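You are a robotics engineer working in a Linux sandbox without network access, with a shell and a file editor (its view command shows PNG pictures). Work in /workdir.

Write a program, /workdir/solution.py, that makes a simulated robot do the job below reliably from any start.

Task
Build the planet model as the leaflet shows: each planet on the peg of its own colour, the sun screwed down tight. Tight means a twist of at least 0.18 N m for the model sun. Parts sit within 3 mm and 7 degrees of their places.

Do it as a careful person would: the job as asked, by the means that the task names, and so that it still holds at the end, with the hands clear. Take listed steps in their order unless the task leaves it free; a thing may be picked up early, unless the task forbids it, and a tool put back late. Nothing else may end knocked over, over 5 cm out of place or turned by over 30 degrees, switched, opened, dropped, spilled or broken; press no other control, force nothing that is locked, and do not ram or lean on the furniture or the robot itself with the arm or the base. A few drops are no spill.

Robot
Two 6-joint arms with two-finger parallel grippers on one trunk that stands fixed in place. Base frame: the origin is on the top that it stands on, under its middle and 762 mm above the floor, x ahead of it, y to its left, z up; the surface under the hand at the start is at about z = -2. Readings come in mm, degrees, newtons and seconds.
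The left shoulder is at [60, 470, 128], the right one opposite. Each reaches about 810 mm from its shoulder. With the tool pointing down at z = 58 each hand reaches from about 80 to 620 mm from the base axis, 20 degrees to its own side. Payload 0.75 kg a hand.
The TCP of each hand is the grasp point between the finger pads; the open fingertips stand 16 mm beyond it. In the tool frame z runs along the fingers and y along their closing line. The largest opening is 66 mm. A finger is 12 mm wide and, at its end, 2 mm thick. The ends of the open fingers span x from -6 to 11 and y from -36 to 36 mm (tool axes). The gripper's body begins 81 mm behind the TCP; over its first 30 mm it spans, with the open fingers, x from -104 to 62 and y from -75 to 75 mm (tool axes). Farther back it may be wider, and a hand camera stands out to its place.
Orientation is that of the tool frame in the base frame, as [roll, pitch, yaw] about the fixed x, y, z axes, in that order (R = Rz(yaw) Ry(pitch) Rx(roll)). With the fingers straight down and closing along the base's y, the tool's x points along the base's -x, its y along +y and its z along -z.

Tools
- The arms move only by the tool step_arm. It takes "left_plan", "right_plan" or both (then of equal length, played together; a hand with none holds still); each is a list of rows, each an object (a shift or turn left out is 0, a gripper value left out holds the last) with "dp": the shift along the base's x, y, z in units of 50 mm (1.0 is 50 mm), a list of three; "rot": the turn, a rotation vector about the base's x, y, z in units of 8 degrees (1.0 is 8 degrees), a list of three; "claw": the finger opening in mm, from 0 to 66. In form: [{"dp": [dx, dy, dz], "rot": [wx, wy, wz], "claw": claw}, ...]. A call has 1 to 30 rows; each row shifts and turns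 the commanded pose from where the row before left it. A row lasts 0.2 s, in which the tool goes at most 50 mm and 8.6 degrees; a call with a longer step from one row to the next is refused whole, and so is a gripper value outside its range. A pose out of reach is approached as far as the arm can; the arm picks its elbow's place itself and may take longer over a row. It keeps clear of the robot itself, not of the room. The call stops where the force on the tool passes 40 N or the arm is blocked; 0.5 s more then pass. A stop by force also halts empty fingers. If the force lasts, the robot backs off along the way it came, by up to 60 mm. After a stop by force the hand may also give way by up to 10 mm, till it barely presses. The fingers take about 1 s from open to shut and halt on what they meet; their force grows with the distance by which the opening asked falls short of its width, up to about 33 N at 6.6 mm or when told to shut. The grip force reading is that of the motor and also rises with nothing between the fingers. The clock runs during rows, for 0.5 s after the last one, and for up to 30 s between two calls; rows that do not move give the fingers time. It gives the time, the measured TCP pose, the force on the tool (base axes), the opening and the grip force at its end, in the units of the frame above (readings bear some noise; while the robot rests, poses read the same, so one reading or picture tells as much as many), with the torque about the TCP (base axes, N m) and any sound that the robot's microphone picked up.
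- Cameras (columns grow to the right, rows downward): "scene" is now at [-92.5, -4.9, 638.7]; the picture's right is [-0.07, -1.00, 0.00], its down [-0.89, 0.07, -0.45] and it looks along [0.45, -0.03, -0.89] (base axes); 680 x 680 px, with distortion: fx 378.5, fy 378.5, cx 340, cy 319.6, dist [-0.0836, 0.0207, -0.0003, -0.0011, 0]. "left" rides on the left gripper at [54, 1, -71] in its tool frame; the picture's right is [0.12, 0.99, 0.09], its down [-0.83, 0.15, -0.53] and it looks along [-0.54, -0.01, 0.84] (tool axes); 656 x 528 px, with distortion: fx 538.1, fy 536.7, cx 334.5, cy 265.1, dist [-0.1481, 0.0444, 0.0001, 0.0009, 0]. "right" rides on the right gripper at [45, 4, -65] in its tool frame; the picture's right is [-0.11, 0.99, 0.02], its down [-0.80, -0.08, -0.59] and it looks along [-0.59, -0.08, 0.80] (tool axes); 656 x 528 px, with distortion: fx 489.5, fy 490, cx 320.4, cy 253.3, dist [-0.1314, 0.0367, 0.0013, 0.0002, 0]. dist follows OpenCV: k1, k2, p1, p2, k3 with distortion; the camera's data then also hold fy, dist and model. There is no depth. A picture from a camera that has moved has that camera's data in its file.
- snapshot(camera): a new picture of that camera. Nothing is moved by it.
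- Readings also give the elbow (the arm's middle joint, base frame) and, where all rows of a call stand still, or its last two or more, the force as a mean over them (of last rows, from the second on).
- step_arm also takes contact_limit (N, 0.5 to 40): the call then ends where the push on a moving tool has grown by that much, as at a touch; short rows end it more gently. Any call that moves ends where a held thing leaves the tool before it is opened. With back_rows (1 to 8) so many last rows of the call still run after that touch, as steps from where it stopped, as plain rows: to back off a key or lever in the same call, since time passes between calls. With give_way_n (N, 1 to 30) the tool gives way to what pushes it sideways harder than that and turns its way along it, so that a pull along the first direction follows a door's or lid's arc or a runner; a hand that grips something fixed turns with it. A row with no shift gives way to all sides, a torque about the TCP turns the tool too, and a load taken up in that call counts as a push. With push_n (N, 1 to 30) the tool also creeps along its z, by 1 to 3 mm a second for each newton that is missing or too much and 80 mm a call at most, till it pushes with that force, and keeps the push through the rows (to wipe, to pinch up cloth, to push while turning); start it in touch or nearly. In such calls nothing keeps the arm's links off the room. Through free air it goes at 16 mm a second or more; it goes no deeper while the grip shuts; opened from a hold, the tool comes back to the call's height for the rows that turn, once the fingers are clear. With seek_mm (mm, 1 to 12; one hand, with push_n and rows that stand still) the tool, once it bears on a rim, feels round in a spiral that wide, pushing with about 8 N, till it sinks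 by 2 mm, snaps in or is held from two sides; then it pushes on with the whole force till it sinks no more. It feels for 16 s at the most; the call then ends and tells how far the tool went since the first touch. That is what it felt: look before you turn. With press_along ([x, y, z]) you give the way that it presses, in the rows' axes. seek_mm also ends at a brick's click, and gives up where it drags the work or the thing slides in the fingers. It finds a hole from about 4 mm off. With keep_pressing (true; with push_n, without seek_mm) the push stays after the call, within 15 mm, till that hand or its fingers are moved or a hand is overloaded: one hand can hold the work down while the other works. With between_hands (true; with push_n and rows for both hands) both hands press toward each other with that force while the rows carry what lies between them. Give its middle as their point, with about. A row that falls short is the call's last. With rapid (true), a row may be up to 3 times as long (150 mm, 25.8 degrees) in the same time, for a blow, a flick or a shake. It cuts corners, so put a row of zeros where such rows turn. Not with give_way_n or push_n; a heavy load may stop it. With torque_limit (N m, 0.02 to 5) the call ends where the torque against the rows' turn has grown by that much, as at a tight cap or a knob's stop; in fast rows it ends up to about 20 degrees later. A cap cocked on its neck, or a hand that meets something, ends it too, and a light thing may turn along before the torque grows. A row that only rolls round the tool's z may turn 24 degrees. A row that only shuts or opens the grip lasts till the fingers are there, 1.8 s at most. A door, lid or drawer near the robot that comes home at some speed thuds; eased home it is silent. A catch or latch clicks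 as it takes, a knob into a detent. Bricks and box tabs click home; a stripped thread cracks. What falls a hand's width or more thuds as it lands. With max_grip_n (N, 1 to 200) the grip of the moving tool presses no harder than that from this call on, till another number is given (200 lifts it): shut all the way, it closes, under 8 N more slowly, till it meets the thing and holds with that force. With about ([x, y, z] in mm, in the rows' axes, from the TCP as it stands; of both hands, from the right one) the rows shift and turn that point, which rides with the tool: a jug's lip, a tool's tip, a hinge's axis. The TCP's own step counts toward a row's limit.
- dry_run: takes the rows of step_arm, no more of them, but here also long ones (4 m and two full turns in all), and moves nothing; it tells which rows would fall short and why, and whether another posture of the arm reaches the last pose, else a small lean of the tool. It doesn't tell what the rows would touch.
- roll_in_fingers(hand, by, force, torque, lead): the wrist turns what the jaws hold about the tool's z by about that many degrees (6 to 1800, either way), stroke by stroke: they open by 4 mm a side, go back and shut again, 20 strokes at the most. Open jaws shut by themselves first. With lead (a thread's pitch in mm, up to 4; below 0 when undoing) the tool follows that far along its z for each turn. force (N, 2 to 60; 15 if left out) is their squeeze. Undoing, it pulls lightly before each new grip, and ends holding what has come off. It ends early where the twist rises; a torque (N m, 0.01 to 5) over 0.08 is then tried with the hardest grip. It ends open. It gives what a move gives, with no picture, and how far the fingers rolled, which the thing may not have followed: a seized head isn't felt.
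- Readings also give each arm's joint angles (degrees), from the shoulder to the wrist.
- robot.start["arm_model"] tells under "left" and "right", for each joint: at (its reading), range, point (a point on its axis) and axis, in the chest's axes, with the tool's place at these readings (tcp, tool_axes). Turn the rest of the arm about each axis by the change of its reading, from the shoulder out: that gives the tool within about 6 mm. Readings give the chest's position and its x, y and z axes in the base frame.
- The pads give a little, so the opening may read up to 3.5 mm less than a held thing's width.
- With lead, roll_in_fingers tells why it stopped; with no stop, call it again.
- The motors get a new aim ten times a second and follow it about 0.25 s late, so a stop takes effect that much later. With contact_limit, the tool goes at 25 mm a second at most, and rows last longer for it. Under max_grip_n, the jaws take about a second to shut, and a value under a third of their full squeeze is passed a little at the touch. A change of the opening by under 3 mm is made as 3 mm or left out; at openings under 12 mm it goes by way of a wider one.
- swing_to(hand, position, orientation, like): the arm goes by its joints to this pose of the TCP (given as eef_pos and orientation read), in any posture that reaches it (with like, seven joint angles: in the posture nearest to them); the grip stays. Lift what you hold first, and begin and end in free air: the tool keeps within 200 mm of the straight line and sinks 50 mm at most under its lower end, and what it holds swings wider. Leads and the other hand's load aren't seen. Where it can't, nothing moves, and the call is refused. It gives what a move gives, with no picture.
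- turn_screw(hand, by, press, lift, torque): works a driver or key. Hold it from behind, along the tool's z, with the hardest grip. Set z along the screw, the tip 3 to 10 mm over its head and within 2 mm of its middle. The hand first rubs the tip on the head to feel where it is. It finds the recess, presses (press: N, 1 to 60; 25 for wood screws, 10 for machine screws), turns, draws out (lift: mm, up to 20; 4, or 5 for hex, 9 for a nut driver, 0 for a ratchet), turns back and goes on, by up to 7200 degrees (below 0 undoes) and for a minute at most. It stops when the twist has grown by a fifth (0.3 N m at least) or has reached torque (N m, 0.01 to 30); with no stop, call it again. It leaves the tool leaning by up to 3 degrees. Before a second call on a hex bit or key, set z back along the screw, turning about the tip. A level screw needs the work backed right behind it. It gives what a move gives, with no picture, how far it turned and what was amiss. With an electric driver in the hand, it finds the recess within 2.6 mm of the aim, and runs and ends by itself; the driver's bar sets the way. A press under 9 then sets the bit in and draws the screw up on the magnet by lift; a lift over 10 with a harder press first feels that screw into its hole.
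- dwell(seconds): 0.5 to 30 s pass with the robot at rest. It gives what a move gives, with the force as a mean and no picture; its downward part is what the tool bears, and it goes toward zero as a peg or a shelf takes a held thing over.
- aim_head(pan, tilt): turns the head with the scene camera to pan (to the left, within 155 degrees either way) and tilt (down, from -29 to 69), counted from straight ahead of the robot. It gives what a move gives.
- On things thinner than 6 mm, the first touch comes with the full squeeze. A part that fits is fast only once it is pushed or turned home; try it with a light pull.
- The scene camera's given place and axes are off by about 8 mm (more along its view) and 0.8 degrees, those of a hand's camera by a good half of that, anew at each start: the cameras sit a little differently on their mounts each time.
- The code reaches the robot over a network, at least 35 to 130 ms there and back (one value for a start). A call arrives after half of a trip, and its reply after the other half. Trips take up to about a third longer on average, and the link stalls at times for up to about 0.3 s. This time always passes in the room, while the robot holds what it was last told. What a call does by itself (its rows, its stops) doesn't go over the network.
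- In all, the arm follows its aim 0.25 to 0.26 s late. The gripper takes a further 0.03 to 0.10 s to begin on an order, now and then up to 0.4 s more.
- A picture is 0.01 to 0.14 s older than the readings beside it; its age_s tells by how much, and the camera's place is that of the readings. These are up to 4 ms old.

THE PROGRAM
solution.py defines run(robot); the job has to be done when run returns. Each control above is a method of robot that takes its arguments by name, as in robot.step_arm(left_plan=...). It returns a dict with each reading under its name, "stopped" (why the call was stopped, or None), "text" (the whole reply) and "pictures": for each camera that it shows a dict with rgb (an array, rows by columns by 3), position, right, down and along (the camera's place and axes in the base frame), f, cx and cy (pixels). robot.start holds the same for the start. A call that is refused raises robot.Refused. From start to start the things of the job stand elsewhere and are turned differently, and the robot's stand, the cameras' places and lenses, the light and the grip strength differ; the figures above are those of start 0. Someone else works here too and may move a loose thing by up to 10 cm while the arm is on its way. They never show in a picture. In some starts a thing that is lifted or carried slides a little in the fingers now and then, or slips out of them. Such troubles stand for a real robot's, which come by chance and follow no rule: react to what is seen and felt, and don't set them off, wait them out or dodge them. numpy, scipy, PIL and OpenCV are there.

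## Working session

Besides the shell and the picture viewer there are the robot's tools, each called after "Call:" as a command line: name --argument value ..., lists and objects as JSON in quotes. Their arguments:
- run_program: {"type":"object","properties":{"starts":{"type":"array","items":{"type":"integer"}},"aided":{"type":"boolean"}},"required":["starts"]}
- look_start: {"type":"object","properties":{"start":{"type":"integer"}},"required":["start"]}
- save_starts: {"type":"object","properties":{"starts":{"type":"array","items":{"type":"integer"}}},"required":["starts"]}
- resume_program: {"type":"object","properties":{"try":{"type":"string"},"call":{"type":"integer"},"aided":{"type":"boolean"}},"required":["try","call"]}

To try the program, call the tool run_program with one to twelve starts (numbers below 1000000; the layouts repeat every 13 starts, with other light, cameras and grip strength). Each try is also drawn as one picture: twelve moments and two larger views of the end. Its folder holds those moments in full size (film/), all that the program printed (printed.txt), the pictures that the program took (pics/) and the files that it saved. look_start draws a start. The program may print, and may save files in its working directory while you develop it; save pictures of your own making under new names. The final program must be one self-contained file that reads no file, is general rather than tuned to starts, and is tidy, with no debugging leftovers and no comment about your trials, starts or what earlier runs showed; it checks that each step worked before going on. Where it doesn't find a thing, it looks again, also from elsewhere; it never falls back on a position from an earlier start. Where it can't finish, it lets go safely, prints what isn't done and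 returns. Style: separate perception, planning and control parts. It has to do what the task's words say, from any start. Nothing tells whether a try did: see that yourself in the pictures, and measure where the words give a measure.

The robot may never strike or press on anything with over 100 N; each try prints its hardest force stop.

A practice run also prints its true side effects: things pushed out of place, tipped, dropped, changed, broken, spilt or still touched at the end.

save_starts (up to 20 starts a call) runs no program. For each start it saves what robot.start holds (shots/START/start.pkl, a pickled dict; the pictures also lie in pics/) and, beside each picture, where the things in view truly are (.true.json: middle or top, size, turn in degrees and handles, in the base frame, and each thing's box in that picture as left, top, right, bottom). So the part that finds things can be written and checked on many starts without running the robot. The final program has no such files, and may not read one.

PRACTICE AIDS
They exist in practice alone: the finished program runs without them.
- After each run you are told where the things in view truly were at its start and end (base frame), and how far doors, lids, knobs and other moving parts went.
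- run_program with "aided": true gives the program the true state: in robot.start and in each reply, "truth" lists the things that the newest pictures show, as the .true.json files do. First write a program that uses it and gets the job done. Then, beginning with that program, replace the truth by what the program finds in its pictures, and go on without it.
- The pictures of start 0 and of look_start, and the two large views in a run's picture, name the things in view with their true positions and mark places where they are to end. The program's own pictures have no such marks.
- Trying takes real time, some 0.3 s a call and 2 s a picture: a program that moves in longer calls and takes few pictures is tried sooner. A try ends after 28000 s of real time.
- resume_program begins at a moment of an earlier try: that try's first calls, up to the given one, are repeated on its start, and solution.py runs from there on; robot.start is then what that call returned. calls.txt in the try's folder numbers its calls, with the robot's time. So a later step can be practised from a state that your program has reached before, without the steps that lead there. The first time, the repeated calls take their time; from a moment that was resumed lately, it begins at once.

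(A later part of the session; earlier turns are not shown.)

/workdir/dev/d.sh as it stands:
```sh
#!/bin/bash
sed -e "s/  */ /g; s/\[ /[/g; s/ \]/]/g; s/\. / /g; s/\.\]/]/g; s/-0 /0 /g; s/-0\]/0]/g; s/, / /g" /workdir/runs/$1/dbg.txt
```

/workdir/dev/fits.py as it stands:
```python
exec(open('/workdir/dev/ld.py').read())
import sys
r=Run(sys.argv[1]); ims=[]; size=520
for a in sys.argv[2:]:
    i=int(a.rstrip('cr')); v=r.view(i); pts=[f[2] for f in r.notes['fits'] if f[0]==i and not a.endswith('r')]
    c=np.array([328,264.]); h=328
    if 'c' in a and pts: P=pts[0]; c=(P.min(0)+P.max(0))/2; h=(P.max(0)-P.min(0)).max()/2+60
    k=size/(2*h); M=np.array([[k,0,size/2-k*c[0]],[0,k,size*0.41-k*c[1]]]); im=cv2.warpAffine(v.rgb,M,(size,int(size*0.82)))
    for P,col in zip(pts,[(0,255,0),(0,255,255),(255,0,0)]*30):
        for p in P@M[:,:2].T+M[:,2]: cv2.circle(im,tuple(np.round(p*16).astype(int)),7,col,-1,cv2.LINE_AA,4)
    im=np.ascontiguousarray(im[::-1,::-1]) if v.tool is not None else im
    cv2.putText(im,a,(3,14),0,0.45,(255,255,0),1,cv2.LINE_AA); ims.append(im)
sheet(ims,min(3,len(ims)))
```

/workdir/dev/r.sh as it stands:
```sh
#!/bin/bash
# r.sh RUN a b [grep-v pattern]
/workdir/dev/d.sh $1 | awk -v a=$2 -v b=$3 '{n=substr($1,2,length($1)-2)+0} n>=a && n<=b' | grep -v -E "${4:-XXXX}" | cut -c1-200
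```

Call:
run_program --starts '[45,47,48,49]' --aided true

```text
start 45: the program ran to its end; ended at 1103 s after 608 calls; force stops 0; side effects: none; picture: runs/020_start45/film.png
truly, at the start (base frame, mm): star base middle [365.0, -123.0, 37.0], turned -114.0 degrees; white orbit arm middle [275.0, 165.0, 20.0], turned -92.0 degrees; orange orbit arm middle [316.0, 171.0, 20.0], turned 89.0 degrees; pink orbit arm middle [383.0, 177.0, 20.0], turned -91.0 degrees; purple orbit arm middle [429.0, 183.0, 20.0], turned 87.0 degrees; planet mercury middle [251.0, -300.0, 16.0], turned 119.0 degrees; planet venus middle [318.0, -486.0, 18.0], turned -58.0 degrees; planet earth middle [408.0, -338.0, 18.0], turned 87.0 degrees; planet mars middle [406.0, -409.0, 17.0], turned 119.0 degrees; planet jupiter middle [326.0, -405.0, 26.0], turned -96.0 degrees; planet saturn middle [392.0, -463.0, 22.0], turned 60.0 degrees; planet uranus middle [359.0, -311.0, 21.0], turned 73.0 degrees; planet neptune middle [273.0, -444.0, 20.0], turned 88.0 degrees; planet ring middle [427.0, 72.0, 15.0], turned 108.0 degrees; model sun middle [247.0, -381.0, 36.0], turned 154.0 degrees; wooden star middle [375.0, 517.0, -1.0], turned 145.0 degrees
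truly, at the end (base frame, mm): star base middle [222.0, -73.0, 37.0], turned -144.0 degrees; white orbit arm middle [218.0, -76.0, 29.0], turned -143.0 degrees; orange orbit arm middle [217.0, -67.0, 41.0], turned 125.0 degrees; pink orbit arm middle [221.0, -79.0, 53.0], turned -99.0 degrees; purple orbit arm middle [227.0, -74.0, 64.0], turned -10.0 degrees; planet mercury middle [183.0, -66.0, 80.0], turned 100.0 degrees; planet venus middle [271.0, -82.0, 82.0], turned 38.0 degrees; planet earth middle [231.0, -19.0, 70.0], turned 94.0 degrees; planet mars middle [212.0, -139.0, 69.0], turned 112.0 degrees; planet jupiter middle [265.0, -134.0, 66.0], turned -45.0 degrees; planet saturn middle [169.0, 0.0, 62.0], turned 113.0 degrees; planet uranus middle [295.0, -17.0, 49.0], turned 111.0 degrees; planet neptune middle [140.0, -135.0, 49.0], turned 142.0 degrees; planet ring middle [169.0, 0.0, 68.0], turned 66.0 degrees; model sun middle [222.0, -73.0, 100.0], turned -15.0 degrees; blunt pencil middle [338.0, 392.0, 1.0], turned 89.0 degrees
truly, parts that move: bead heat press switch slides from 0 (shut) to 14 (open) mm: 0 at the start, 0 to 0 on the way, 0 at the end
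The sun is tight at 0.39 N m.
The planet model is built.

start 47: the program ran to its end; ended at 958 s after 573 calls; force stops 0; side effects: none; picture: runs/020_start47/film.png
truly, at the start (base frame, mm): star base middle [347.0, -97.0, 36.0], turned -65.0 degrees; white orbit arm middle [244.0, 176.0, 20.0], turned 101.0 degrees; orange orbit arm middle [296.0, 210.0, 20.0], turned 87.0 degrees; pink orbit arm middle [360.0, 225.0, 20.0], turned -100.0 degrees; purple orbit arm middle [416.0, 216.0, 20.0], turned 83.0 degrees; planet mercury middle [265.0, -490.0, 16.0], turned -136.0 degrees; planet venus middle [329.0, -445.0, 17.0], turned 25.0 degrees; planet earth middle [369.0, -265.0, 18.0], turned -161.0 degrees; planet mars middle [411.0, -360.0, 17.0], turned -164.0 degrees; planet jupiter middle [342.0, -368.0, 25.0], turned 67.0 degrees; planet saturn middle [265.0, -398.0, 22.0], turned 150.0 degrees; planet uranus middle [281.0, -326.0, 20.0], turned 61.0 degrees; planet neptune middle [209.0, -347.0, 20.0], turned -144.0 degrees; planet ring middle [413.0, 117.0, 15.0], turned -74.0 degrees; model sun middle [395.0, -414.0, 35.0], turned -168.0 degrees; crank sharpener middle [527.0, 419.0, 61.0], turned -82.0 degrees
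truly, at the end (base frame, mm): star base middle [229.0, -44.0, 36.0], turned -131.0 degrees; white orbit arm middle [226.0, -47.0, 29.0], turned -133.0 degrees; orange orbit arm middle [224.0, -38.0, 40.0], turned 138.0 degrees; pink orbit arm middle [230.0, -50.0, 52.0], turned -89.0 degrees; purple orbit arm middle [234.0, -44.0, 63.0], turned 2.0 degrees; planet mercury middle [191.0, -45.0, 78.0], turned -163.0 degrees; planet venus middle [277.0, -42.0, 80.0], turned -18.0 degrees; planet earth middle [229.0, 10.0, 69.0], turned -85.0 degrees; planet mars middle [231.0, -109.0, 68.0], turned -132.0 degrees; planet jupiter middle [284.0, -93.0, 65.0], turned 101.0 degrees; planet saturn middle [164.0, 16.0, 61.0], turned -86.0 degrees; planet uranus middle [291.0, 23.0, 48.0], turned 108.0 degrees; planet neptune middle [161.0, -117.0, 48.0], turned -67.0 degrees; planet ring middle [164.0, 16.0, 67.0], turned -131.0 degrees; model sun middle [229.0, -44.0, 98.0], turned 2.0 degrees; blunt pencil middle [291.0, 413.0, 1.0], turned 94.0 degrees
truly, parts that move: motif dial turns from 0 (shut) to 70 (open) degrees: 70 at the start, 70 to 70 on the way, 70 at the end; bead heat press switch slides from 0 (shut) to 14 (open) mm: 0 at the start, 0 to 0 on the way, 0 at the end
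The sun is tight at 0.38 N m.
The planet model is built.

start 48: the program ran to its end; ended at 1061 s after 624 calls; force stops 0; side effects: none; picture: runs/020_start48/film.png
truly, at the start (base frame, mm): star base middle [334.0, -37.0, 36.0], turned -87.0 degrees; white orbit arm middle [245.0, 210.0, 19.0], turned 100.0 degrees; orange orbit arm middle [296.0, 229.0, 19.0], turned -80.0 degrees; pink orbit arm middle [349.0, 265.0, 19.0], turned -79.0 degrees; purple orbit arm middle [410.0, 263.0, 19.0], turned 114.0 degrees; planet mercury middle [415.0, -331.0, 15.0], turned 45.0 degrees; planet venus middle [303.0, -417.0, 17.0], turned -82.0 degrees; planet earth middle [345.0, -280.0, 18.0], turned -61.0 degrees; planet mars middle [260.0, -280.0, 16.0], turned -57.0 degrees; planet jupiter middle [335.0, -345.0, 25.0], turned -143.0 degrees; planet saturn middle [274.0, -358.0, 22.0], turned -80.0 degrees; planet uranus middle [356.0, -393.0, 20.0], turned 32.0 degrees; planet neptune middle [401.0, -279.0, 20.0], turned 129.0 degrees; planet ring middle [418.0, 157.0, 13.0], turned -77.0 degrees; model sun middle [425.0, -438.0, 35.0], turned -110.0 degrees; crank sharpener middle [516.0, 459.0, 61.0], turned -80.0 degrees
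truly, at the end (base frame, mm): star base middle [240.0, -24.0, 36.0], turned -141.0 degrees; white orbit arm middle [236.0, -27.0, 29.0], turned -143.0 degrees; orange orbit arm middle [235.0, -18.0, 40.0], turned 128.0 degrees; pink orbit arm middle [239.0, -30.0, 52.0], turned -98.0 degrees; purple orbit arm middle [244.0, -25.0, 64.0], turned -6.0 degrees; planet mercury middle [201.0, -20.0, 79.0], turned 98.0 degrees; planet venus middle [288.0, -29.0, 81.0], turned -131.0 degrees; planet earth middle [247.0, 30.0, 70.0], turned -47.0 degrees; planet mars middle [231.0, -90.0, 68.0], turned -19.0 degrees; planet jupiter middle [285.0, -83.0, 65.0], turned -105.0 degrees; planet saturn middle [185.0, 47.0, 62.0], turned -28.0 degrees; planet uranus middle [313.0, 31.0, 49.0], turned 83.0 degrees; planet neptune middle [159.0, -85.0, 48.0], turned 151.0 degrees; planet ring middle [185.0, 46.0, 67.0], turned -145.0 degrees; model sun middle [240.0, -24.0, 99.0], turned 21.0 degrees; blunt pencil middle [280.0, 443.0, 0.0], turned 96.0 degrees
truly, parts that move: motif dial turns from 0 (shut) to 70 (open) degrees: 0 at the start, 0 to 0 on the way, 0 at the end
The sun is tight at 0.36 N m.
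The planet model is built.

start 49: the program ran to its end; ended at 1566 s after 754 calls; force stops 0; side effects: orrery uranus is still touched; picture: runs/020_start49/film.png
truly, at the start (base frame, mm): star base middle [331.0, -76.0, 31.0], turned -117.0 degrees; white orbit arm middle [234.0, 205.0, 17.0], turned 93.0 degrees; orange orbit arm middle [288.0, 227.0, 17.0], turned -81.0 degrees; pink orbit arm middle [353.0, 217.0, 17.0], turned -80.0 degrees; purple orbit arm middle [402.0, 239.0, 17.0], turned 93.0 degrees; planet mercury middle [244.0, -458.0, 11.0], turned -78.0 degrees; planet venus middle [322.0, -415.0, 12.0], turned -150.0 degrees; planet earth middle [318.0, -297.0, 13.0], turned -68.0 degrees; planet mars middle [383.0, -331.0, 12.0], turned 38.0 degrees; planet jupiter middle [329.0, -374.0, 20.0], turned 78.0 degrees; planet saturn middle [257.0, -366.0, 17.0], turned 36.0 degrees; planet uranus middle [223.0, -326.0, 15.0], turned 34.0 degrees; planet neptune middle [387.0, -268.0, 15.0], turned 97.0 degrees; planet ring middle [409.0, 127.0, 11.0], turned -77.0 degrees; model sun middle [387.0, -399.0, 30.0], turned -52.0 degrees; crank sharpener crank middle [542.0, 358.0, 87.0], turned to 0.0 degrees (shut 0.0, open 360.0)
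truly, at the end (base frame, mm): star base middle [213.0, -36.0, 31.0], turned -110.0 degrees; white orbit arm middle [211.0, -41.0, 23.0], turned -111.0 degrees; orange orbit arm middle [206.0, -33.0, 35.0], turned 158.0 degrees; pink orbit arm middle [215.0, -41.0, 46.0], turned -67.0 degrees; purple orbit arm middle [217.0, -34.0, 57.0], turned 29.0 degrees; planet mercury middle [255.0, -403.0, 5.0], turned 30.0 degrees; planet venus middle [254.0, -13.0, 74.0], turned -177.0 degrees; planet earth middle [193.0, 13.0, 63.0], turned -117.0 degrees; planet mars middle [239.0, -95.0, 62.0], turned 158.0 degrees; planet jupiter middle [280.0, -62.0, 59.0], turned 117.0 degrees; planet saturn middle [133.0, -4.0, 55.0], turned 77.0 degrees; planet uranus middle [107.0, -106.0, 61.0], turned 47.0 degrees; planet neptune middle [390.0, -256.0, 15.0], turned 94.0 degrees; planet ring middle [409.0, 127.0, 11.0], turned -78.0 degrees; model sun middle [213.0, -36.0, 91.0], turned -138.0 degrees; blunt pencil middle [296.0, 425.0, -4.0], turned 93.0 degrees
truly, parts that move: crank sharpener crank turns from 0 (shut) to 360 (open) degrees: 0 at the start, 0 to 0 on the way, 0 at the end; motif dial turns from 0 (shut) to 70 (open) degrees: 0 at the start, 0 to 0 on the way, 0 at the end; bead heat press switch slides from 0 (shut) to 14 (open) mm: 0 at the start, 0 to 0 on the way, 0 at the end
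Trying again: the sun has left its stud.
The sun is tight at 0.45 N m.
Trying again: the mercury is not as it was.
Trying again: the mercury is not as it was.
Trying again: the mercury is not as it was.
Trying again: the mercury is not as it was.
Trying again: the mercury is not as it was.
Trying again: the right hand has met something.
Trying again: the mercury is not as it was.
Trying again: the mercury is not as it was.
Trying again: the mercury cannot be made out between the fingers.
Trying again: the mars is not as it was.
Trying again: the mars has swung between the fingers.
Trying again: the right hand has met something.
Trying again: the uranus is not as it was.
Trying again: the uranus cannot be made out between the fingers.
Trying again: the uranus has swung between the fingers.
Trying again: the uranus is not as it was.
Trying again: the right hand fell short of its goal.
Giving up: the right hand fell short of its goal.
The hands are not clear: the right hand fell short of its goal.
Not done: mercury, uranus, neptune, ring.
```

```bash
cd /workdir; cat > dev/s.sh <<'EOF'
#!/bin/bash
for d in /workdir/runs/$1_*; do echo "--- $(basename $d)"; /workdir/dev/d.sh $(basename $d) | grep -E "=====|lowered|TROUBLE|END" | sed 's/TROUBLE //; s/; the commanded.*//' | awk '/=====/{printf " %s%s:", $1,$3; next} /lowered/{printf "L"; next} {printf " {%s}", $0}'; echo; done
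EOF
chmod +x dev/s.sh; dev/s.sh 020; dev/r.sh 020_start49 1 62 " lower | model |bring" | cut -c1-190
```

```text
--- 020_start45
 [68]white:L [106]orange:L [145]pink:L [176]purple:L [204]sun:L [305]mercury:L [332]venus:L [361]earth:L [391]mars:L [419]jupiter:L [445]saturn:L [472]uranus:L [500]neptune:LLLLLLL [570]ring:L {[608] END 1102.4 real 1752 cpu 164}
--- 020_start47
 [60]white:L [99]orange:L [132]pink:L [162]purple:LL [204]sun:L [293]mercury:LL [333]venus:L [364]earth:LL [402]mars:L [428]jupiter:L [455]saturn:L [481]uranus:L [507]neptune:L [535]ring:L {[573] END 958.2 real 1493 cpu 111}
--- 020_start48
 [64]white:L [102]orange:L [135]pink:L [169]purple:L [202]sun:L [304]mercury:L [331]venus:L [359]earth:LL [415]mars:LL [448]jupiter:L [477]saturn:LLLL [528]uranus:L [556]neptune:L [586]ring:L {[624] END 1060.8 real 1698 cpu 127}
--- 020_start49
 [66]white:L [102]orange:LL [145]pink:L [178]purple:L [211]sun:L {[283] the sun has left its stud} [325]mercury: {[327] the mercury is not as it was} {[339] the mercury is not as it was} {[351] the mercury is not as it was} {[363] the mercury is not as it was} {[375] the mercury is not as it was} {[393] the right hand has met something} {[406] the mercury is not as it was} {[418] the mercury is not as it was} {[438] the mercury cannot be made out between the fingers} [443]venus:LLL [488]earth:L [515]mars: {[517] the mars is not as it was}LL {[556] the mars has swung between the fingers} {[578] the right hand has met something}L [626]jupiter:L [657]saturn:L [683]uranus: {[685] the uranus is not as it was} {[705] the uranus cannot be made out between the fingers} {[713] the uranus has swung between the fingers} {[728] the uranus is not as it was} {[750] the right hand fell short of its goal} {[754] END 1565.9 real 2285 cpu 333}
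[19] calib right [0.4 0.68 0.24 0.73 0.46 0.42 0.92 0.39] [343.8 -86.7 -7.4] yaw -120.5 tilt [0 0] 0.94 [0.01 0 0.07 -4.46 -1.07 -1.64 0 0.01 0.2 -0.03]
[19] tray left [337 181 -7.4] yaw 3.0 tilt [0 0] 245.0 was [306 184 -7.4] yaw 2.0 tilt [0 0]
[19] site [225 -35 -7.4] yaw -135.0 tilt [0 0] 0.21
[26] gripped 7.2 7.51
[35] fit spot sun [390.4 -410.2 39.1 0 0 0] 1.0 65
[35] fit spot uranus [229.1 -332.7 19.2 0 0 0] 0.99 100
[35] fit spot saturn [261.2 -373.3 20.9 0 0 0] 0.97 100
[35] fit spot venus [324.8 -423.8 16.6 0 0 0] 0.95 100
[35] fit spot neptune [395.3 -278.9 18.1 0 0 0] 0.88 100
[35] fit spot jupiter [333.4 -383.2 24.2 0 0 0] 0.87 100
[35] fit spot mars [389.5 -342.5 14.6 0 0 0] 0.85 100
[35] fit spot earth [325.3 -305.8 16 0 0 0] 0.78 100
[35] 
[37] fit spot sun [391.1 -410 39.1 0 0 0] 1.0 100
[37] fit spot uranus [229.7 -332.4 19.4 0 0 0] 0.99 100
[37] fit spot saturn [262 -373.5 20.9 0 0 0] 0.93 100
[37] fit spot mars [390.1 -342 14.6 0 0 0] 0.89 100
[37] fit spot venus [325.2 -423.6 16.6 0 0 0] 0.86 100
[37] fit spot jupiter [334 -382.7 24.1 0 0 0] 0.85 100
[37] fit spot mercury [247.5 -463.8 15.3 0 0 0] 0.79 100
[37] fit spot neptune [396.8 -278.1 17.8 0 0 0] 0.74 72
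[37] 
[37] tray right [323 -375 -7.4] yaw 16.0 tilt [0 0] 228.0 was [304 -384 -7.4] yaw 16.0 tilt [0 0]
[56] calib left [0.34 0.46 0.25 0.19 0.26 0.22 0.55 0.35] [203.3 -29.3 -5.5] yaw -134.3 tilt [0 0] 0.94 [0.01 0.15 -0.22 -0.22 1.5 2.06 -0.01 0 -0.03 -0.01]
```

```bash
cd /workdir; dev/r.sh 020_start49 262 353 " lower | model |bring|before|opened|spot [^m]|^\[[0-9]*\] *$" | cut -c1-170;  dev/r.sh 020_start49 376 443 " model |spot|^\[[0-9]*\] *$" | cut -c1-170; python dev/fits.py 020_start49 283 327 339 389 391 438
```

```text
[262] fit ball [1.5 0.3 -1.1 0 0 0] 0.98 88 [3.03 -0.19 3.31] <sun [212 -29 96] y89 t0> <base [212 -29 31] y-129 t0>
[265] gripped 40.3 45.14
[266] after 159.3 0.08 [-1.9 -6.2 9.5] [227.9 -38.1 97.5] yaw -122.0 tilt [-0.2 -0.8]
[269] fit ball [1.4 0.5 -0.9 0 0 0] 0.99 93 [4.4 0.3 2.38] <sun [213 -29 95] y131 t0> <base [213 -29 31] y-128 t0>
[272] gripped 40.3 45.14
[273] after 159.31 0.09 [-2.2 -8.4 7.7] [223.3 -41.2 98.1] yaw -125.6 tilt [-0.4 -1.4]
[276] fit ball [-5.9 -1.5 -0.8 0 0 0] 1.0 100 [-1.47 -1.16 1.54] <sun [208 -31 94] y174 t0> <base [208 -31 31] y-120 t0>
[279] gripped 40.3 45.14
[280] after 159.92 0.06 [-1.1 -3.9 9.3] [223.5 -35.1 95.9] yaw 131.7 tilt [0.3 0.1]
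[283] fit ball [4.2 4.1 0.1 0 0 0] 0.15 84 [2.68 2.96 1.62] <sun [213 -40 93] y-132 t0> <base [213 -40 31] y-108 t0>
[283] TROUBLE the sun has left its stud
[289] fit on seat sun [0.3 0.3 0.9 -0.2 0 0] 0.96 115
[292] fit ball [-0.5 -0.6 0.5 0 0 0] 0.95 100 [-0.23 -0.33 1.41] <sun [213 -40 93] y-132 t0> <base [213 -40 31] y-108 t0>
[296] gripped 41.2 45.14
[297] after 159.53 0.05 [-1.2 -4.6 12.8] [228.4 -46.2 98.1] yaw 85.9 tilt [0.2 0]
[300] fit ball [0.9 0.7 -0.9 0 0 0] 1.0 86 [0.69 0.4 0.56] <sun [214 -39 92] y-90 t0> <base [214 -39 31] y-107 t0>
[303] gripped 40.0 45.14
[304] after 158.9 0.06 [-0.8 1.8 -0.1] [227.9 -46.8 92.7] yaw 137.7 tilt [-1 -0.5]
[307] fit ball [-1.3 2.8 -0.8 0 0 0] 1.0 100 [-0.63 3.22 -0.26] <sun [213 -36 92] y-47 t0> <base [213 -36 31] y-110 t0>
[310] gripped 40.6 45.14
[311] ROBOT step_arm ['stopped in row 8 (right hand): the torque grew by the amount asked; the commanded pose is now the measured one']
[311] after -86.87 -0.15 [-1.3 -3.9 6.4] [222 -41.8 95] yaw 132.3 tilt [-0.5 0.4]
[312] tighten -85.59 0.13 [0.8 -1.5 0.1] [222 -41.7 94.9] yaw 113.6 tilt [-0.3 0.3]
[313] tighten -82.99 0.11 [-0.8 -3.3 13.6] [222.2 -41.5 94.7] yaw 63.8 tilt [-0.2 0.6]
[314] tighten -80.36 0.16 [0.6 1.4 8.1] [222.2 -41.4 94.7] yaw 45.7 tilt [-0.1 0.9]
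[315] tighten -77.38 0.19 [0.7 0.0 5.1] [222.5 -41.3 94.7] yaw 45.2 tilt [-0.1 0.9]
[316] tighten -74.48 0.25 [-1.6 -2.6 13.1] [222.7 -41 94.5] yaw 34.9 tilt [0 1.1]
[317] tighten -71.86 0.3 [1.0 2.2 7.6] [222.8 -40.9 94.6] yaw 30.7 tilt [0.1 1.1]
[318] tighten -68.9 0.26 [0.8 0.5 6.6] [223 -40.7 94.6] yaw 27.5 tilt [0.1 1.1]
[319] tighten -66.08 0.34 [0.4 -3.0 13.5] [223.1 -40.2 94.6] yaw 21.8 tilt [0.2 1.2]
[320] tighten -63.57 0.45 [0.8 -1.1 6.4] [223.2 -40.2 94.7] yaw 7.9 tilt [0.4 1.2]
[322] fit ball [0.4 0.3 -0.2 0 0 0] 0.96 100 [-0.19 3.52 -0.49] <sun [213 -36 91] y-139 t0> <base [213 -36 31] y-110 t0>
[325] ===== mercury t 587.3 real 895 cpu 51
[325] plan right 7.4 0.0 h15p6 h27p6
[327] fit loose mercury [1.8 -0.3 -3.8 0.4 0 0] 0.62 125
[327] stem 0.0 21 colour 1.0
[327] TROUBLE the mercury is not as it was
[333] fit spot mercury [246.9 -464.5 14.3 0 0 0] 0.71 100
[335] fit spot mercury [247.2 -464.3 15 0 0 0] 0.73 100
[337] fit spot mercury [246.9 -465.2 14.6 0 0 0] 0.76 100
[337] fit lie mercury [247.3 -464.4 14.8 -0.3 -0.6 0] 0.73 122 0.7
[337] found mercury [247.3 -464.4 14.8] yaw 0.0 tilt [-0.6 0.3] <mercury [244 -458 11] y-78 t0>
[337] plan right 11.6 0.0 h15p12 h27p12
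[339] fit loose mercury [0.8 -0.1 -1.5 0.3 0.1 0] 0.71 125
[339] stem 0.18 17 colour 1.0
[339] TROUBLE the mercury is not as it was
[345] fit spot mercury [247.5 -464.6 13.8 0 0 0] 0.7 100
[347] fit spot mercury [247 -464.7 14.3 0 0 0] 0.78 100
[349] fit spot mercury [247 -465.1 14.8 0 0 0] 0.79 100
[349] fit lie mercury [247 -464.9 13.9 -0.1 -0.2 0] 0.77 124 0.25
[349] found mercury [247 -464.9 13.9] yaw 0.0 tilt [-0.2 0.1] <mercury [244 -458 11] y-78 t0>
[349] plan right 15.1 0.0 h15p12 h27p12
[351] fit loose mercury [1.1 0.4 -0.7 0.2 0 0] 0.64 125
[351] stem 0.24 17 colour 1.0
[351] TROUBLE the mercury is not as it was
[385] fit lie mercury [246.9 -464.5 15.1 -0.2 -0.8 0] 0.77 124 0.8
[385] found mercury [246.9 -464.5 15.1] yaw 0.0 tilt [-0.8 0.2] <mercury [244 -458 11] y-78 t0>
[385] plan right 22.0 0.0 h-150p17 h27p18
[388] fit loose mercury [-0.4 -0.3 -1.3 0 0.2 0] 0.74 125
[388] stem 0.75 36 colour 0.96
[390] fit loose mercury [-0.4 -0.5 -0.1 0 0.2 0] 0.78 131
[390] stem 0.71 41 colour 0.94
[392] bring [-0.44 -0.17 0.25]
[393] bring [-0.83 -0.21 -2.53]
[393] TROUBLE the right hand has met something
[404] fit lie mercury [246.9 -464.2 15.5 -0.5 -0.7 0] 0.79 122 0.88
[404] found mercury [246.9 -464.2 15.5] yaw -0.0 tilt [-0.7 0.6] <mercury [244 -458 11] y-78 t0>
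[404] plan right 22.7 0.0 h45p12 h27p12
[406] fit loose mercury [0.7 -0.1 -1 0.3 0.4 0] 0.74 125
[406] stem 0.26 19 colour 1.0
[406] TROUBLE the mercury is not as it was
[416] fit lie mercury [246.8 -464.7 13.9 0 -0.4 0] 0.75 122 0.44
[416] found mercury [246.8 -464.7 13.9] yaw 0.0 tilt [-0.4 0] <mercury [244 -458 11] y-78 t0>
[416] plan right 24.4 0.0 h15p12 h27p12
[418] fit loose mercury [1.2 0.3 -1 0 0 0] 0.73 125
[418] stem 0.0 16 colour 1.0
[418] TROUBLE the mercury is not as it was
[428] fit lie mercury [247.2 -464.6 14.6 -0.2 -0.4 0] 0.76 122 0.45
[428] found mercury [247.2 -464.6 14.6] yaw 0.0 tilt [-0.4 0.2] <mercury [244 -458 11] y-78 t0>
[428] plan right 24.1 0.0 h-90p12 h27p12
[430] fit loose mercury [-1 -3.2 -2.4 0.1 0.1 0] 0.68 127
[430] stem 0.75 36 colour 0.99
[432] fit loose mercury [0.4 0.7 0.8 0.2 0.2 0] 0.78 131
[432] stem 0.9 41 colour 1.0
[434] bring [0.84 0.32 0.35]
[435] bring [-0.17 -0.37 0.67]
[436] gripped 18.6 16.93
[438] fit held mercury [0.2 -0.1 0.1 -23.9 -0.2 -0.1] 0.0 0 10
[438] TROUBLE the mercury cannot be made out between the fingers
[443] ===== venus t 942.3 real 1379 cpu 188
[443] plan right 1.7 0.0 h60p6 h27p6Traceback (most recent call last):
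  File "/workdir/dev/fits.py", line 5, in <module>
    i=int(a.rstrip('cr')); v=r.view(i); pts=[f[2] for f in r.notes['fits'] if f[0]==i and not a.endswith('r')]
                             ~~~~~~^^^
  File "<string>", line 12, in view
  File "<string>", line 10, in pic
IndexError: list index out of range
```

View /tmp/a.png

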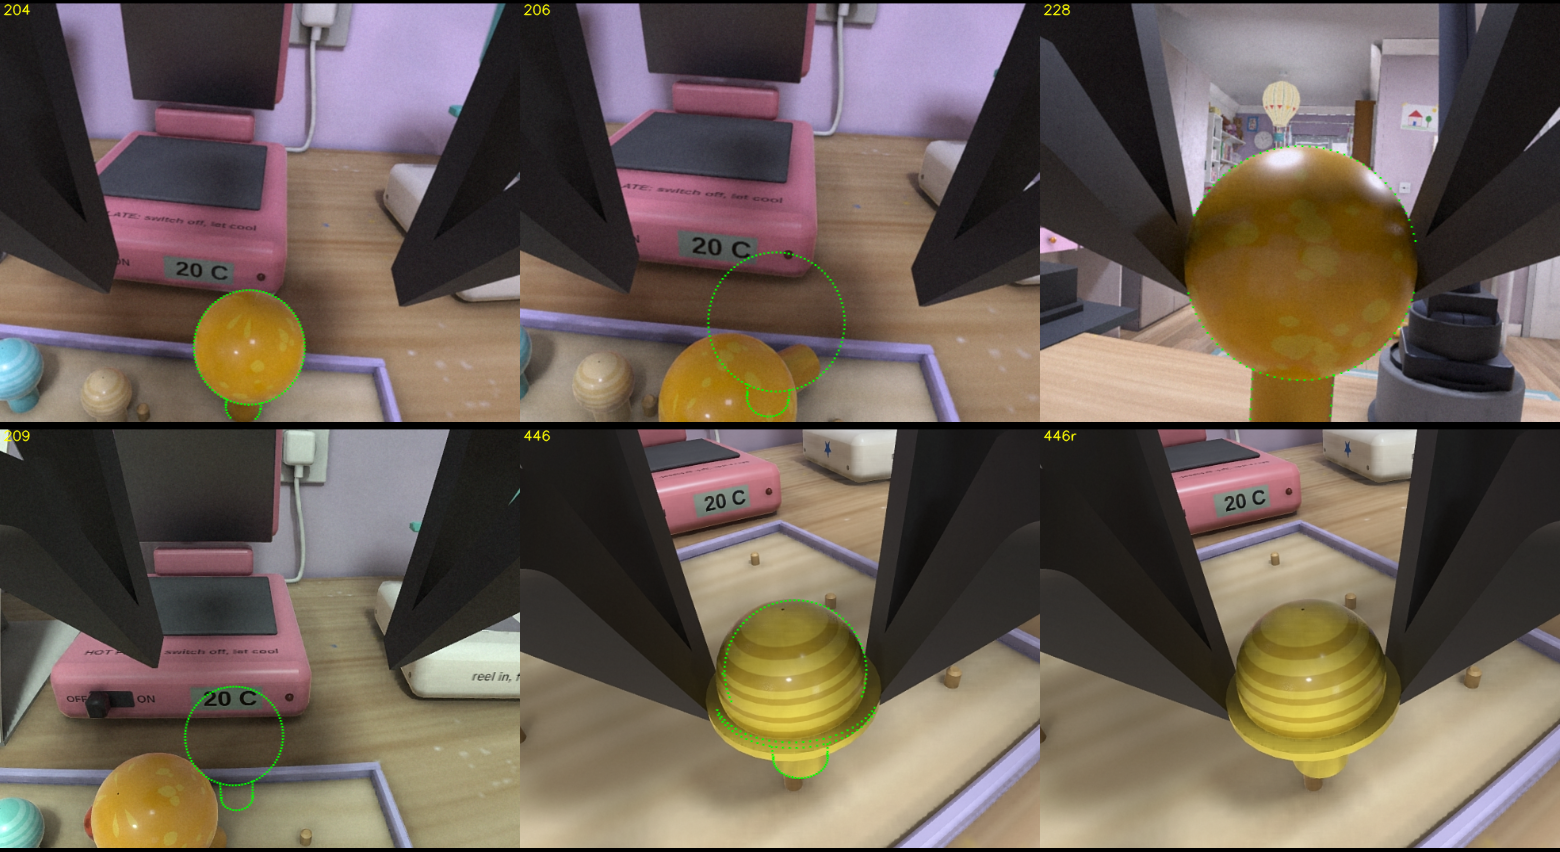

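```bash
cd /workdir; sed -i "s/i=int(a.rstrip('cr')); v=/i=max(k for k in r.snaps() if k<=int(a.rstrip('cr'))); v=/" dev/fits.py; python dev/fits.py 020_start49 327c 327r 418cr 390 432 438r; dev/r.sh 020_start49 515 580 " model |spot|^\[[0-9]*\] *$| lower |bring" | cut -c1-150
```

```text
[515] fit on seat earth [0.7 0.1 -0.2 0.5 -0.1 0] 0.89 108
[515] RESULT earth [0.2 0.7 -0.2] yaw -0.0 tilt [0.4 -0.2] <earth [193 13 63] y-118 t0> <base [213 -36 31] y-110 t0>
[515] ===== mars t 1052.0 real 1552 cpu 203
[515] plan right 1.6 0.0 h60p6 h81p6
[517] fit loose mars [13 0.2 -2.2 0 -0.1 0] 0.22 135
[517] TROUBLE the mars is not as it was
[527] fit lie mars [420 -327.5 4.7 -103 -17.3 -128.1] 0.86 116 77.71
[527] found mars [420 -327.5 4.7] yaw -162.2 tilt [53.1 17.7] <mars [408 -318 5] y89 t80>
[527] plan right 35.8 0.0 h18p0 h141p77
[529] fit loose mars [0.9 -0.6 -1.3 -0.3 0.1 1.1] 0.92 118
[529] stem 0.89 53 colour 0.75
[531] fit loose mars [-0.4 0.2 1.4 -0.3 0.8 0] 0.92 140
[531] stem 0.88 64 colour 0.75
[535] gripped 17.1 18.81
[537] fit held mars [5.2 3 -16.7 -1.5 3.5 2.4] 0.43 123 10
[537] deliver 3.7 0.0 h127p81
[539] fit held mars [-5.5 5.1 0.6 7.5 3.5 0.2] 0.4 127 10
[539] fit carrier [0 -0.3 0.3 -0.2 -0.1 0.2] 0.65 185
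[541] fit held mars [3.8 -7.5 0 -8 -3.8 0] 0.43 118 10
[541] fit carrier [0 0 0 0 0 0] 0.61 155
[543] hover [0.31 0.19 11.71] aim [0 0 0]
[549] lowered [0.31 -0.9 -4.12] of 11.75 False
[552] fit held mars [6.5 -9.8 -0.4 -13.1 -9.5 0.6] 0.48 120 10
[552] fit carrier [0 -0.3 -0.1 -0.1 0 0.2] 0.69 127
[554] hover [-0.05 0.08 12.35] aim [-0.25 -0.25 0]
[555] lowered [-0.25 0.2 12.08] of 11.75 True
[556] TROUBLE the mars has swung between the fingers
[561] deliver 28.6 28.0 h160p17
[571] plan right 3.2 0.0 h157p-30 h-160p51
[573] fit loose mars [2.4 -5.7 -5.3 -0.2 0.5 -2.7] 0.92 118
[573] stem 0.9 41 colour 0.96
[575] fit loose mars [0.5 -0.7 1.3 0.3 0.2 1.3] 0.85 123
[575] stem 0.91 46 colour 0.99
[578] TROUBLE the right hand has met something
```

View /tmp/a.png

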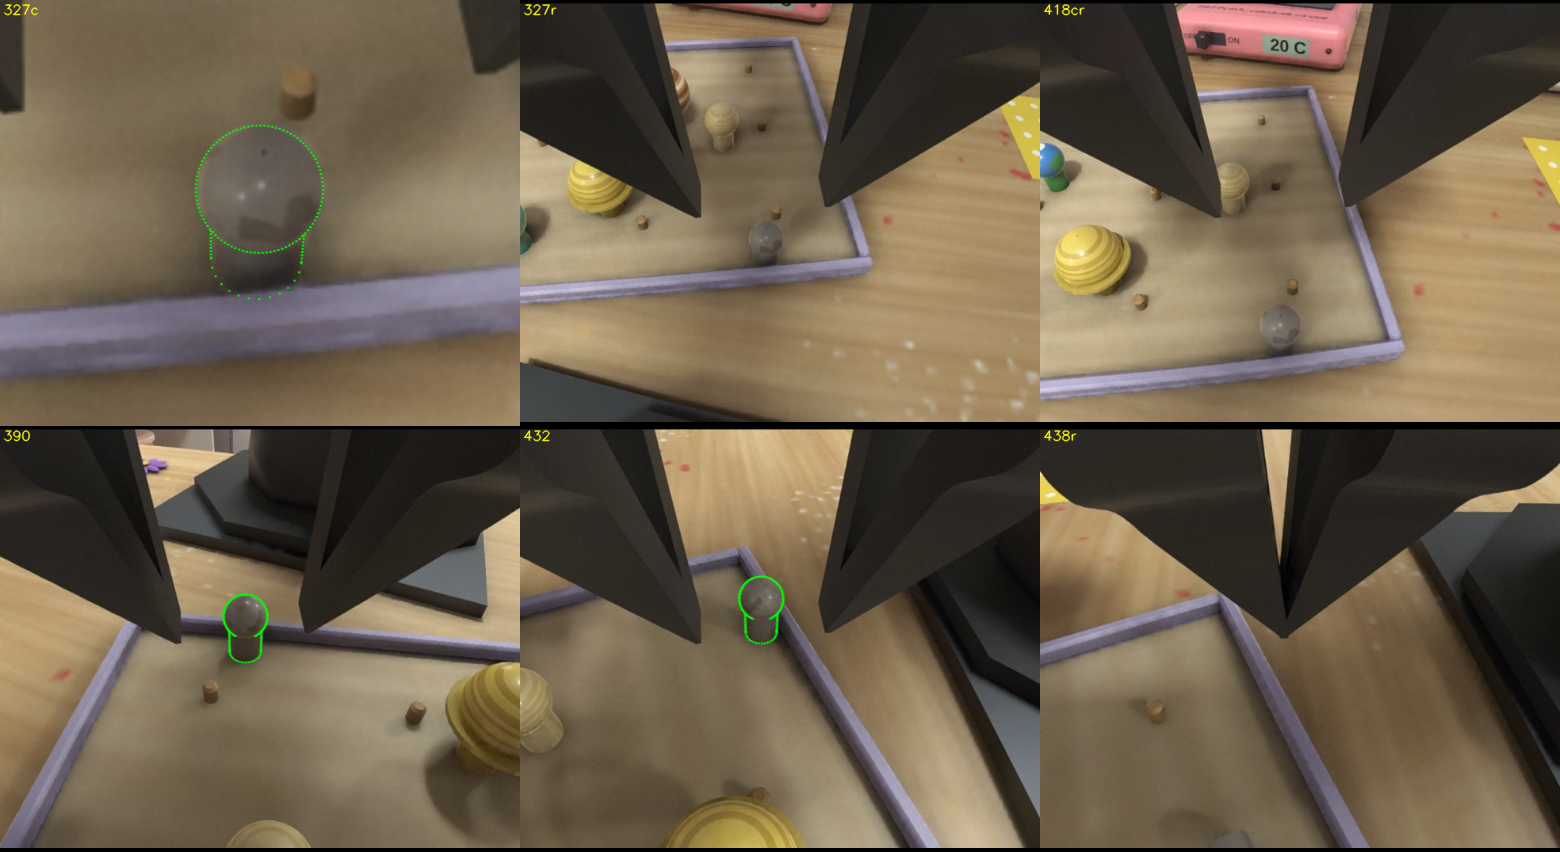

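```bash
cd /workdir; python dev/fits.py 020_start49 531 537 541 575 699 705 712 744 749; dev/r.sh 020_start49 683 760 " model |spot|^\[[0-9]*\] *$| lower " | cut -c1-170; cat runs/019*/dbg.txt runs/020*/dbg.txt | grep gripped | awk '{printf "%.0f:%.1f ", $4, $3-$4}' | tr ' ' '\n' | sort -t: -k2 -n | awk 'NR<12 || NR>150' | tr '\n' ' '
```

```text
[683] fit on seat saturn [-0.3 -0.3 -0.1 3.7 -2.3 0] 0.76 182
[683] RESULT saturn [0.2 0.4 -0.1] yaw 0.0 tilt [0.6 4.4] <saturn [133 -4 55] y77 t0> <base [213 -36 31] y-110 t0>
[683] ===== uranus t 1387.5 real 2050 cpu 283
[683] plan right 0.3 0.0 h75p6 h111p6
[685] fit loose uranus [-2.9 -0.5 -9.8 0 0.1 0] 0.69 120
[685] stem 0.11 18 colour 1.0
[685] TROUBLE the uranus is not as it was
[695] fit lie uranus [229.8 -319.6 7.3 -75.3 -44.3 -99] 0.93 122 74.6
[695] found uranus [229.8 -319.6 7.3] yaw -119.4 tilt [27 48.2] <uranus [220 -316 9] y-22 t72>
[695] plan right 4.9 0.0 h76p-30 h172p44
[697] fit loose uranus [-0.4 -0.4 1.1 0.4 -0.3 0.4] 0.93 122
[697] stem 0.94 34 colour 1.0
[699] fit loose uranus [-0.1 0 -0.2 0.4 -0.2 -0.1] 0.94 127
[699] stem 0.92 39 colour 1.0
[701] bring [0.15 -0.16 0.07]
[702] bring [-0.66 -0.21 -0.39]
[703] gripped 22.3 26.33
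[705] fit held uranus [2.1 4.9 2.3 28.9 -7.1 1.3] 0.3 91 10
[705] TROUBLE the uranus cannot be made out between the fingers
[710] deliver 4.0 0.0 h176p44
[713] fit held uranus [1.6 -0.2 4.8 1.3 -21.6 -4] 0.6 123 8
[713] fit carrier [0 -0.1 -0.4 0 0 0] 0.77 132
[713] TROUBLE the uranus has swung between the fingers
[726] plan right 3.0 0.0 h157p-30 h157p43
[728] fit loose uranus [-2.1 0.6 -6 0.3 -0.1 1] 0.62 122
[728] stem 0.0 33 colour 0.99
[728] TROUBLE the uranus is not as it was
[738] fit lie uranus [92.2 -198.7 0.3 8 -72.5 11.7] 0.92 128 73.19
[738] found uranus [92.2 -198.7 0.3] yaw 13.7 tilt [-53.4 -12.5] <uranus [85 -193 4] y96 t72>
[738] plan right 3.4 0.0 h-167p-30 h157p43
[740] fit loose uranus [-0.2 -0.5 1.5 0 -0.2 -0.2] 0.98 122
[740] stem 0.97 34 colour 0.98
[742] fit loose uranus [0.1 -0.3 0.4 0 0.1 0.1] 0.96 128
[742] stem 0.95 39 colour 0.97
[744] bring [0.33 -0.82 -0.42]
[745] bring [0.09 0.02 -0.09]
[746] gripped 24.6 26.33
[748] fit held uranus [0 2.2 -0.2 0.9 0.3 -3.3] 0.94 106 1
[748] deliver 2.6 0.0 h-21p43
[749] ROBOT step_arm ["right hand out of reach approached as far as the arm can: row 9 (row 9: the arm would meet the robot's body; short by 8.0 mm and 4.0 degrees)"]
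[750] ROBOT step_arm ["right hand out of reach approached as far as the arm can: row 1 (row 1: the arm would meet the robot's body; short by 11.0 mm and 4.0 degrees)"]
[750] TROUBLE the right hand fell short of its goal
[752] ROBOT step_arm ["right hand out of reach approached as far as the arm can: row 1 (row 1: the arm would meet the robot's body; short by 25.0 mm and 2.0 degrees)"]
[753] ROBOT step_arm ["right hand out of reach approached as far as the arm can: row 1 (row 1: the arm would meet the robot's body; short by 36.0 mm and 2.0 degrees)"]
[754] ROBOT step_arm ["right hand out of reach approached as far as the arm can: row 1 (row 1: the arm would meet the robot's body; short by 6.0 mm and 4.0 degrees)"]
[754] END 1565.9 real 2285 cpu 333
45:-5.1 47:-4.9 47:-4.9 45:-4.8 45:-4.8 45:-4.8 45:-4.8 45:-4.8 47:-4.7 47:-4.7 47:-4.7 23:-1.1 23:-1.1 23:-1.1 23:-1.1 23:-1.1 23:-1.1 23:-1.1 23:-1.1 23:-1.1 24:-1.1 24:-1.1 24:-1.1 24:-1.1 23:-1.0 23:-0.9 23:-0.9 23:-0.9 53:-0.9 23:-0.7 24:-0.7 24:-0.7 23:-0.6 23:-0.6 23:-0.6 23:-0.6 23:-0.6 23:-0.6 23:-0.6 8:-0.3 8:-0.3 8:-0.3 8:-0.3 8:-0.2 8:-0.2 8:-0.2 8:-0.1 17:1.7 
```

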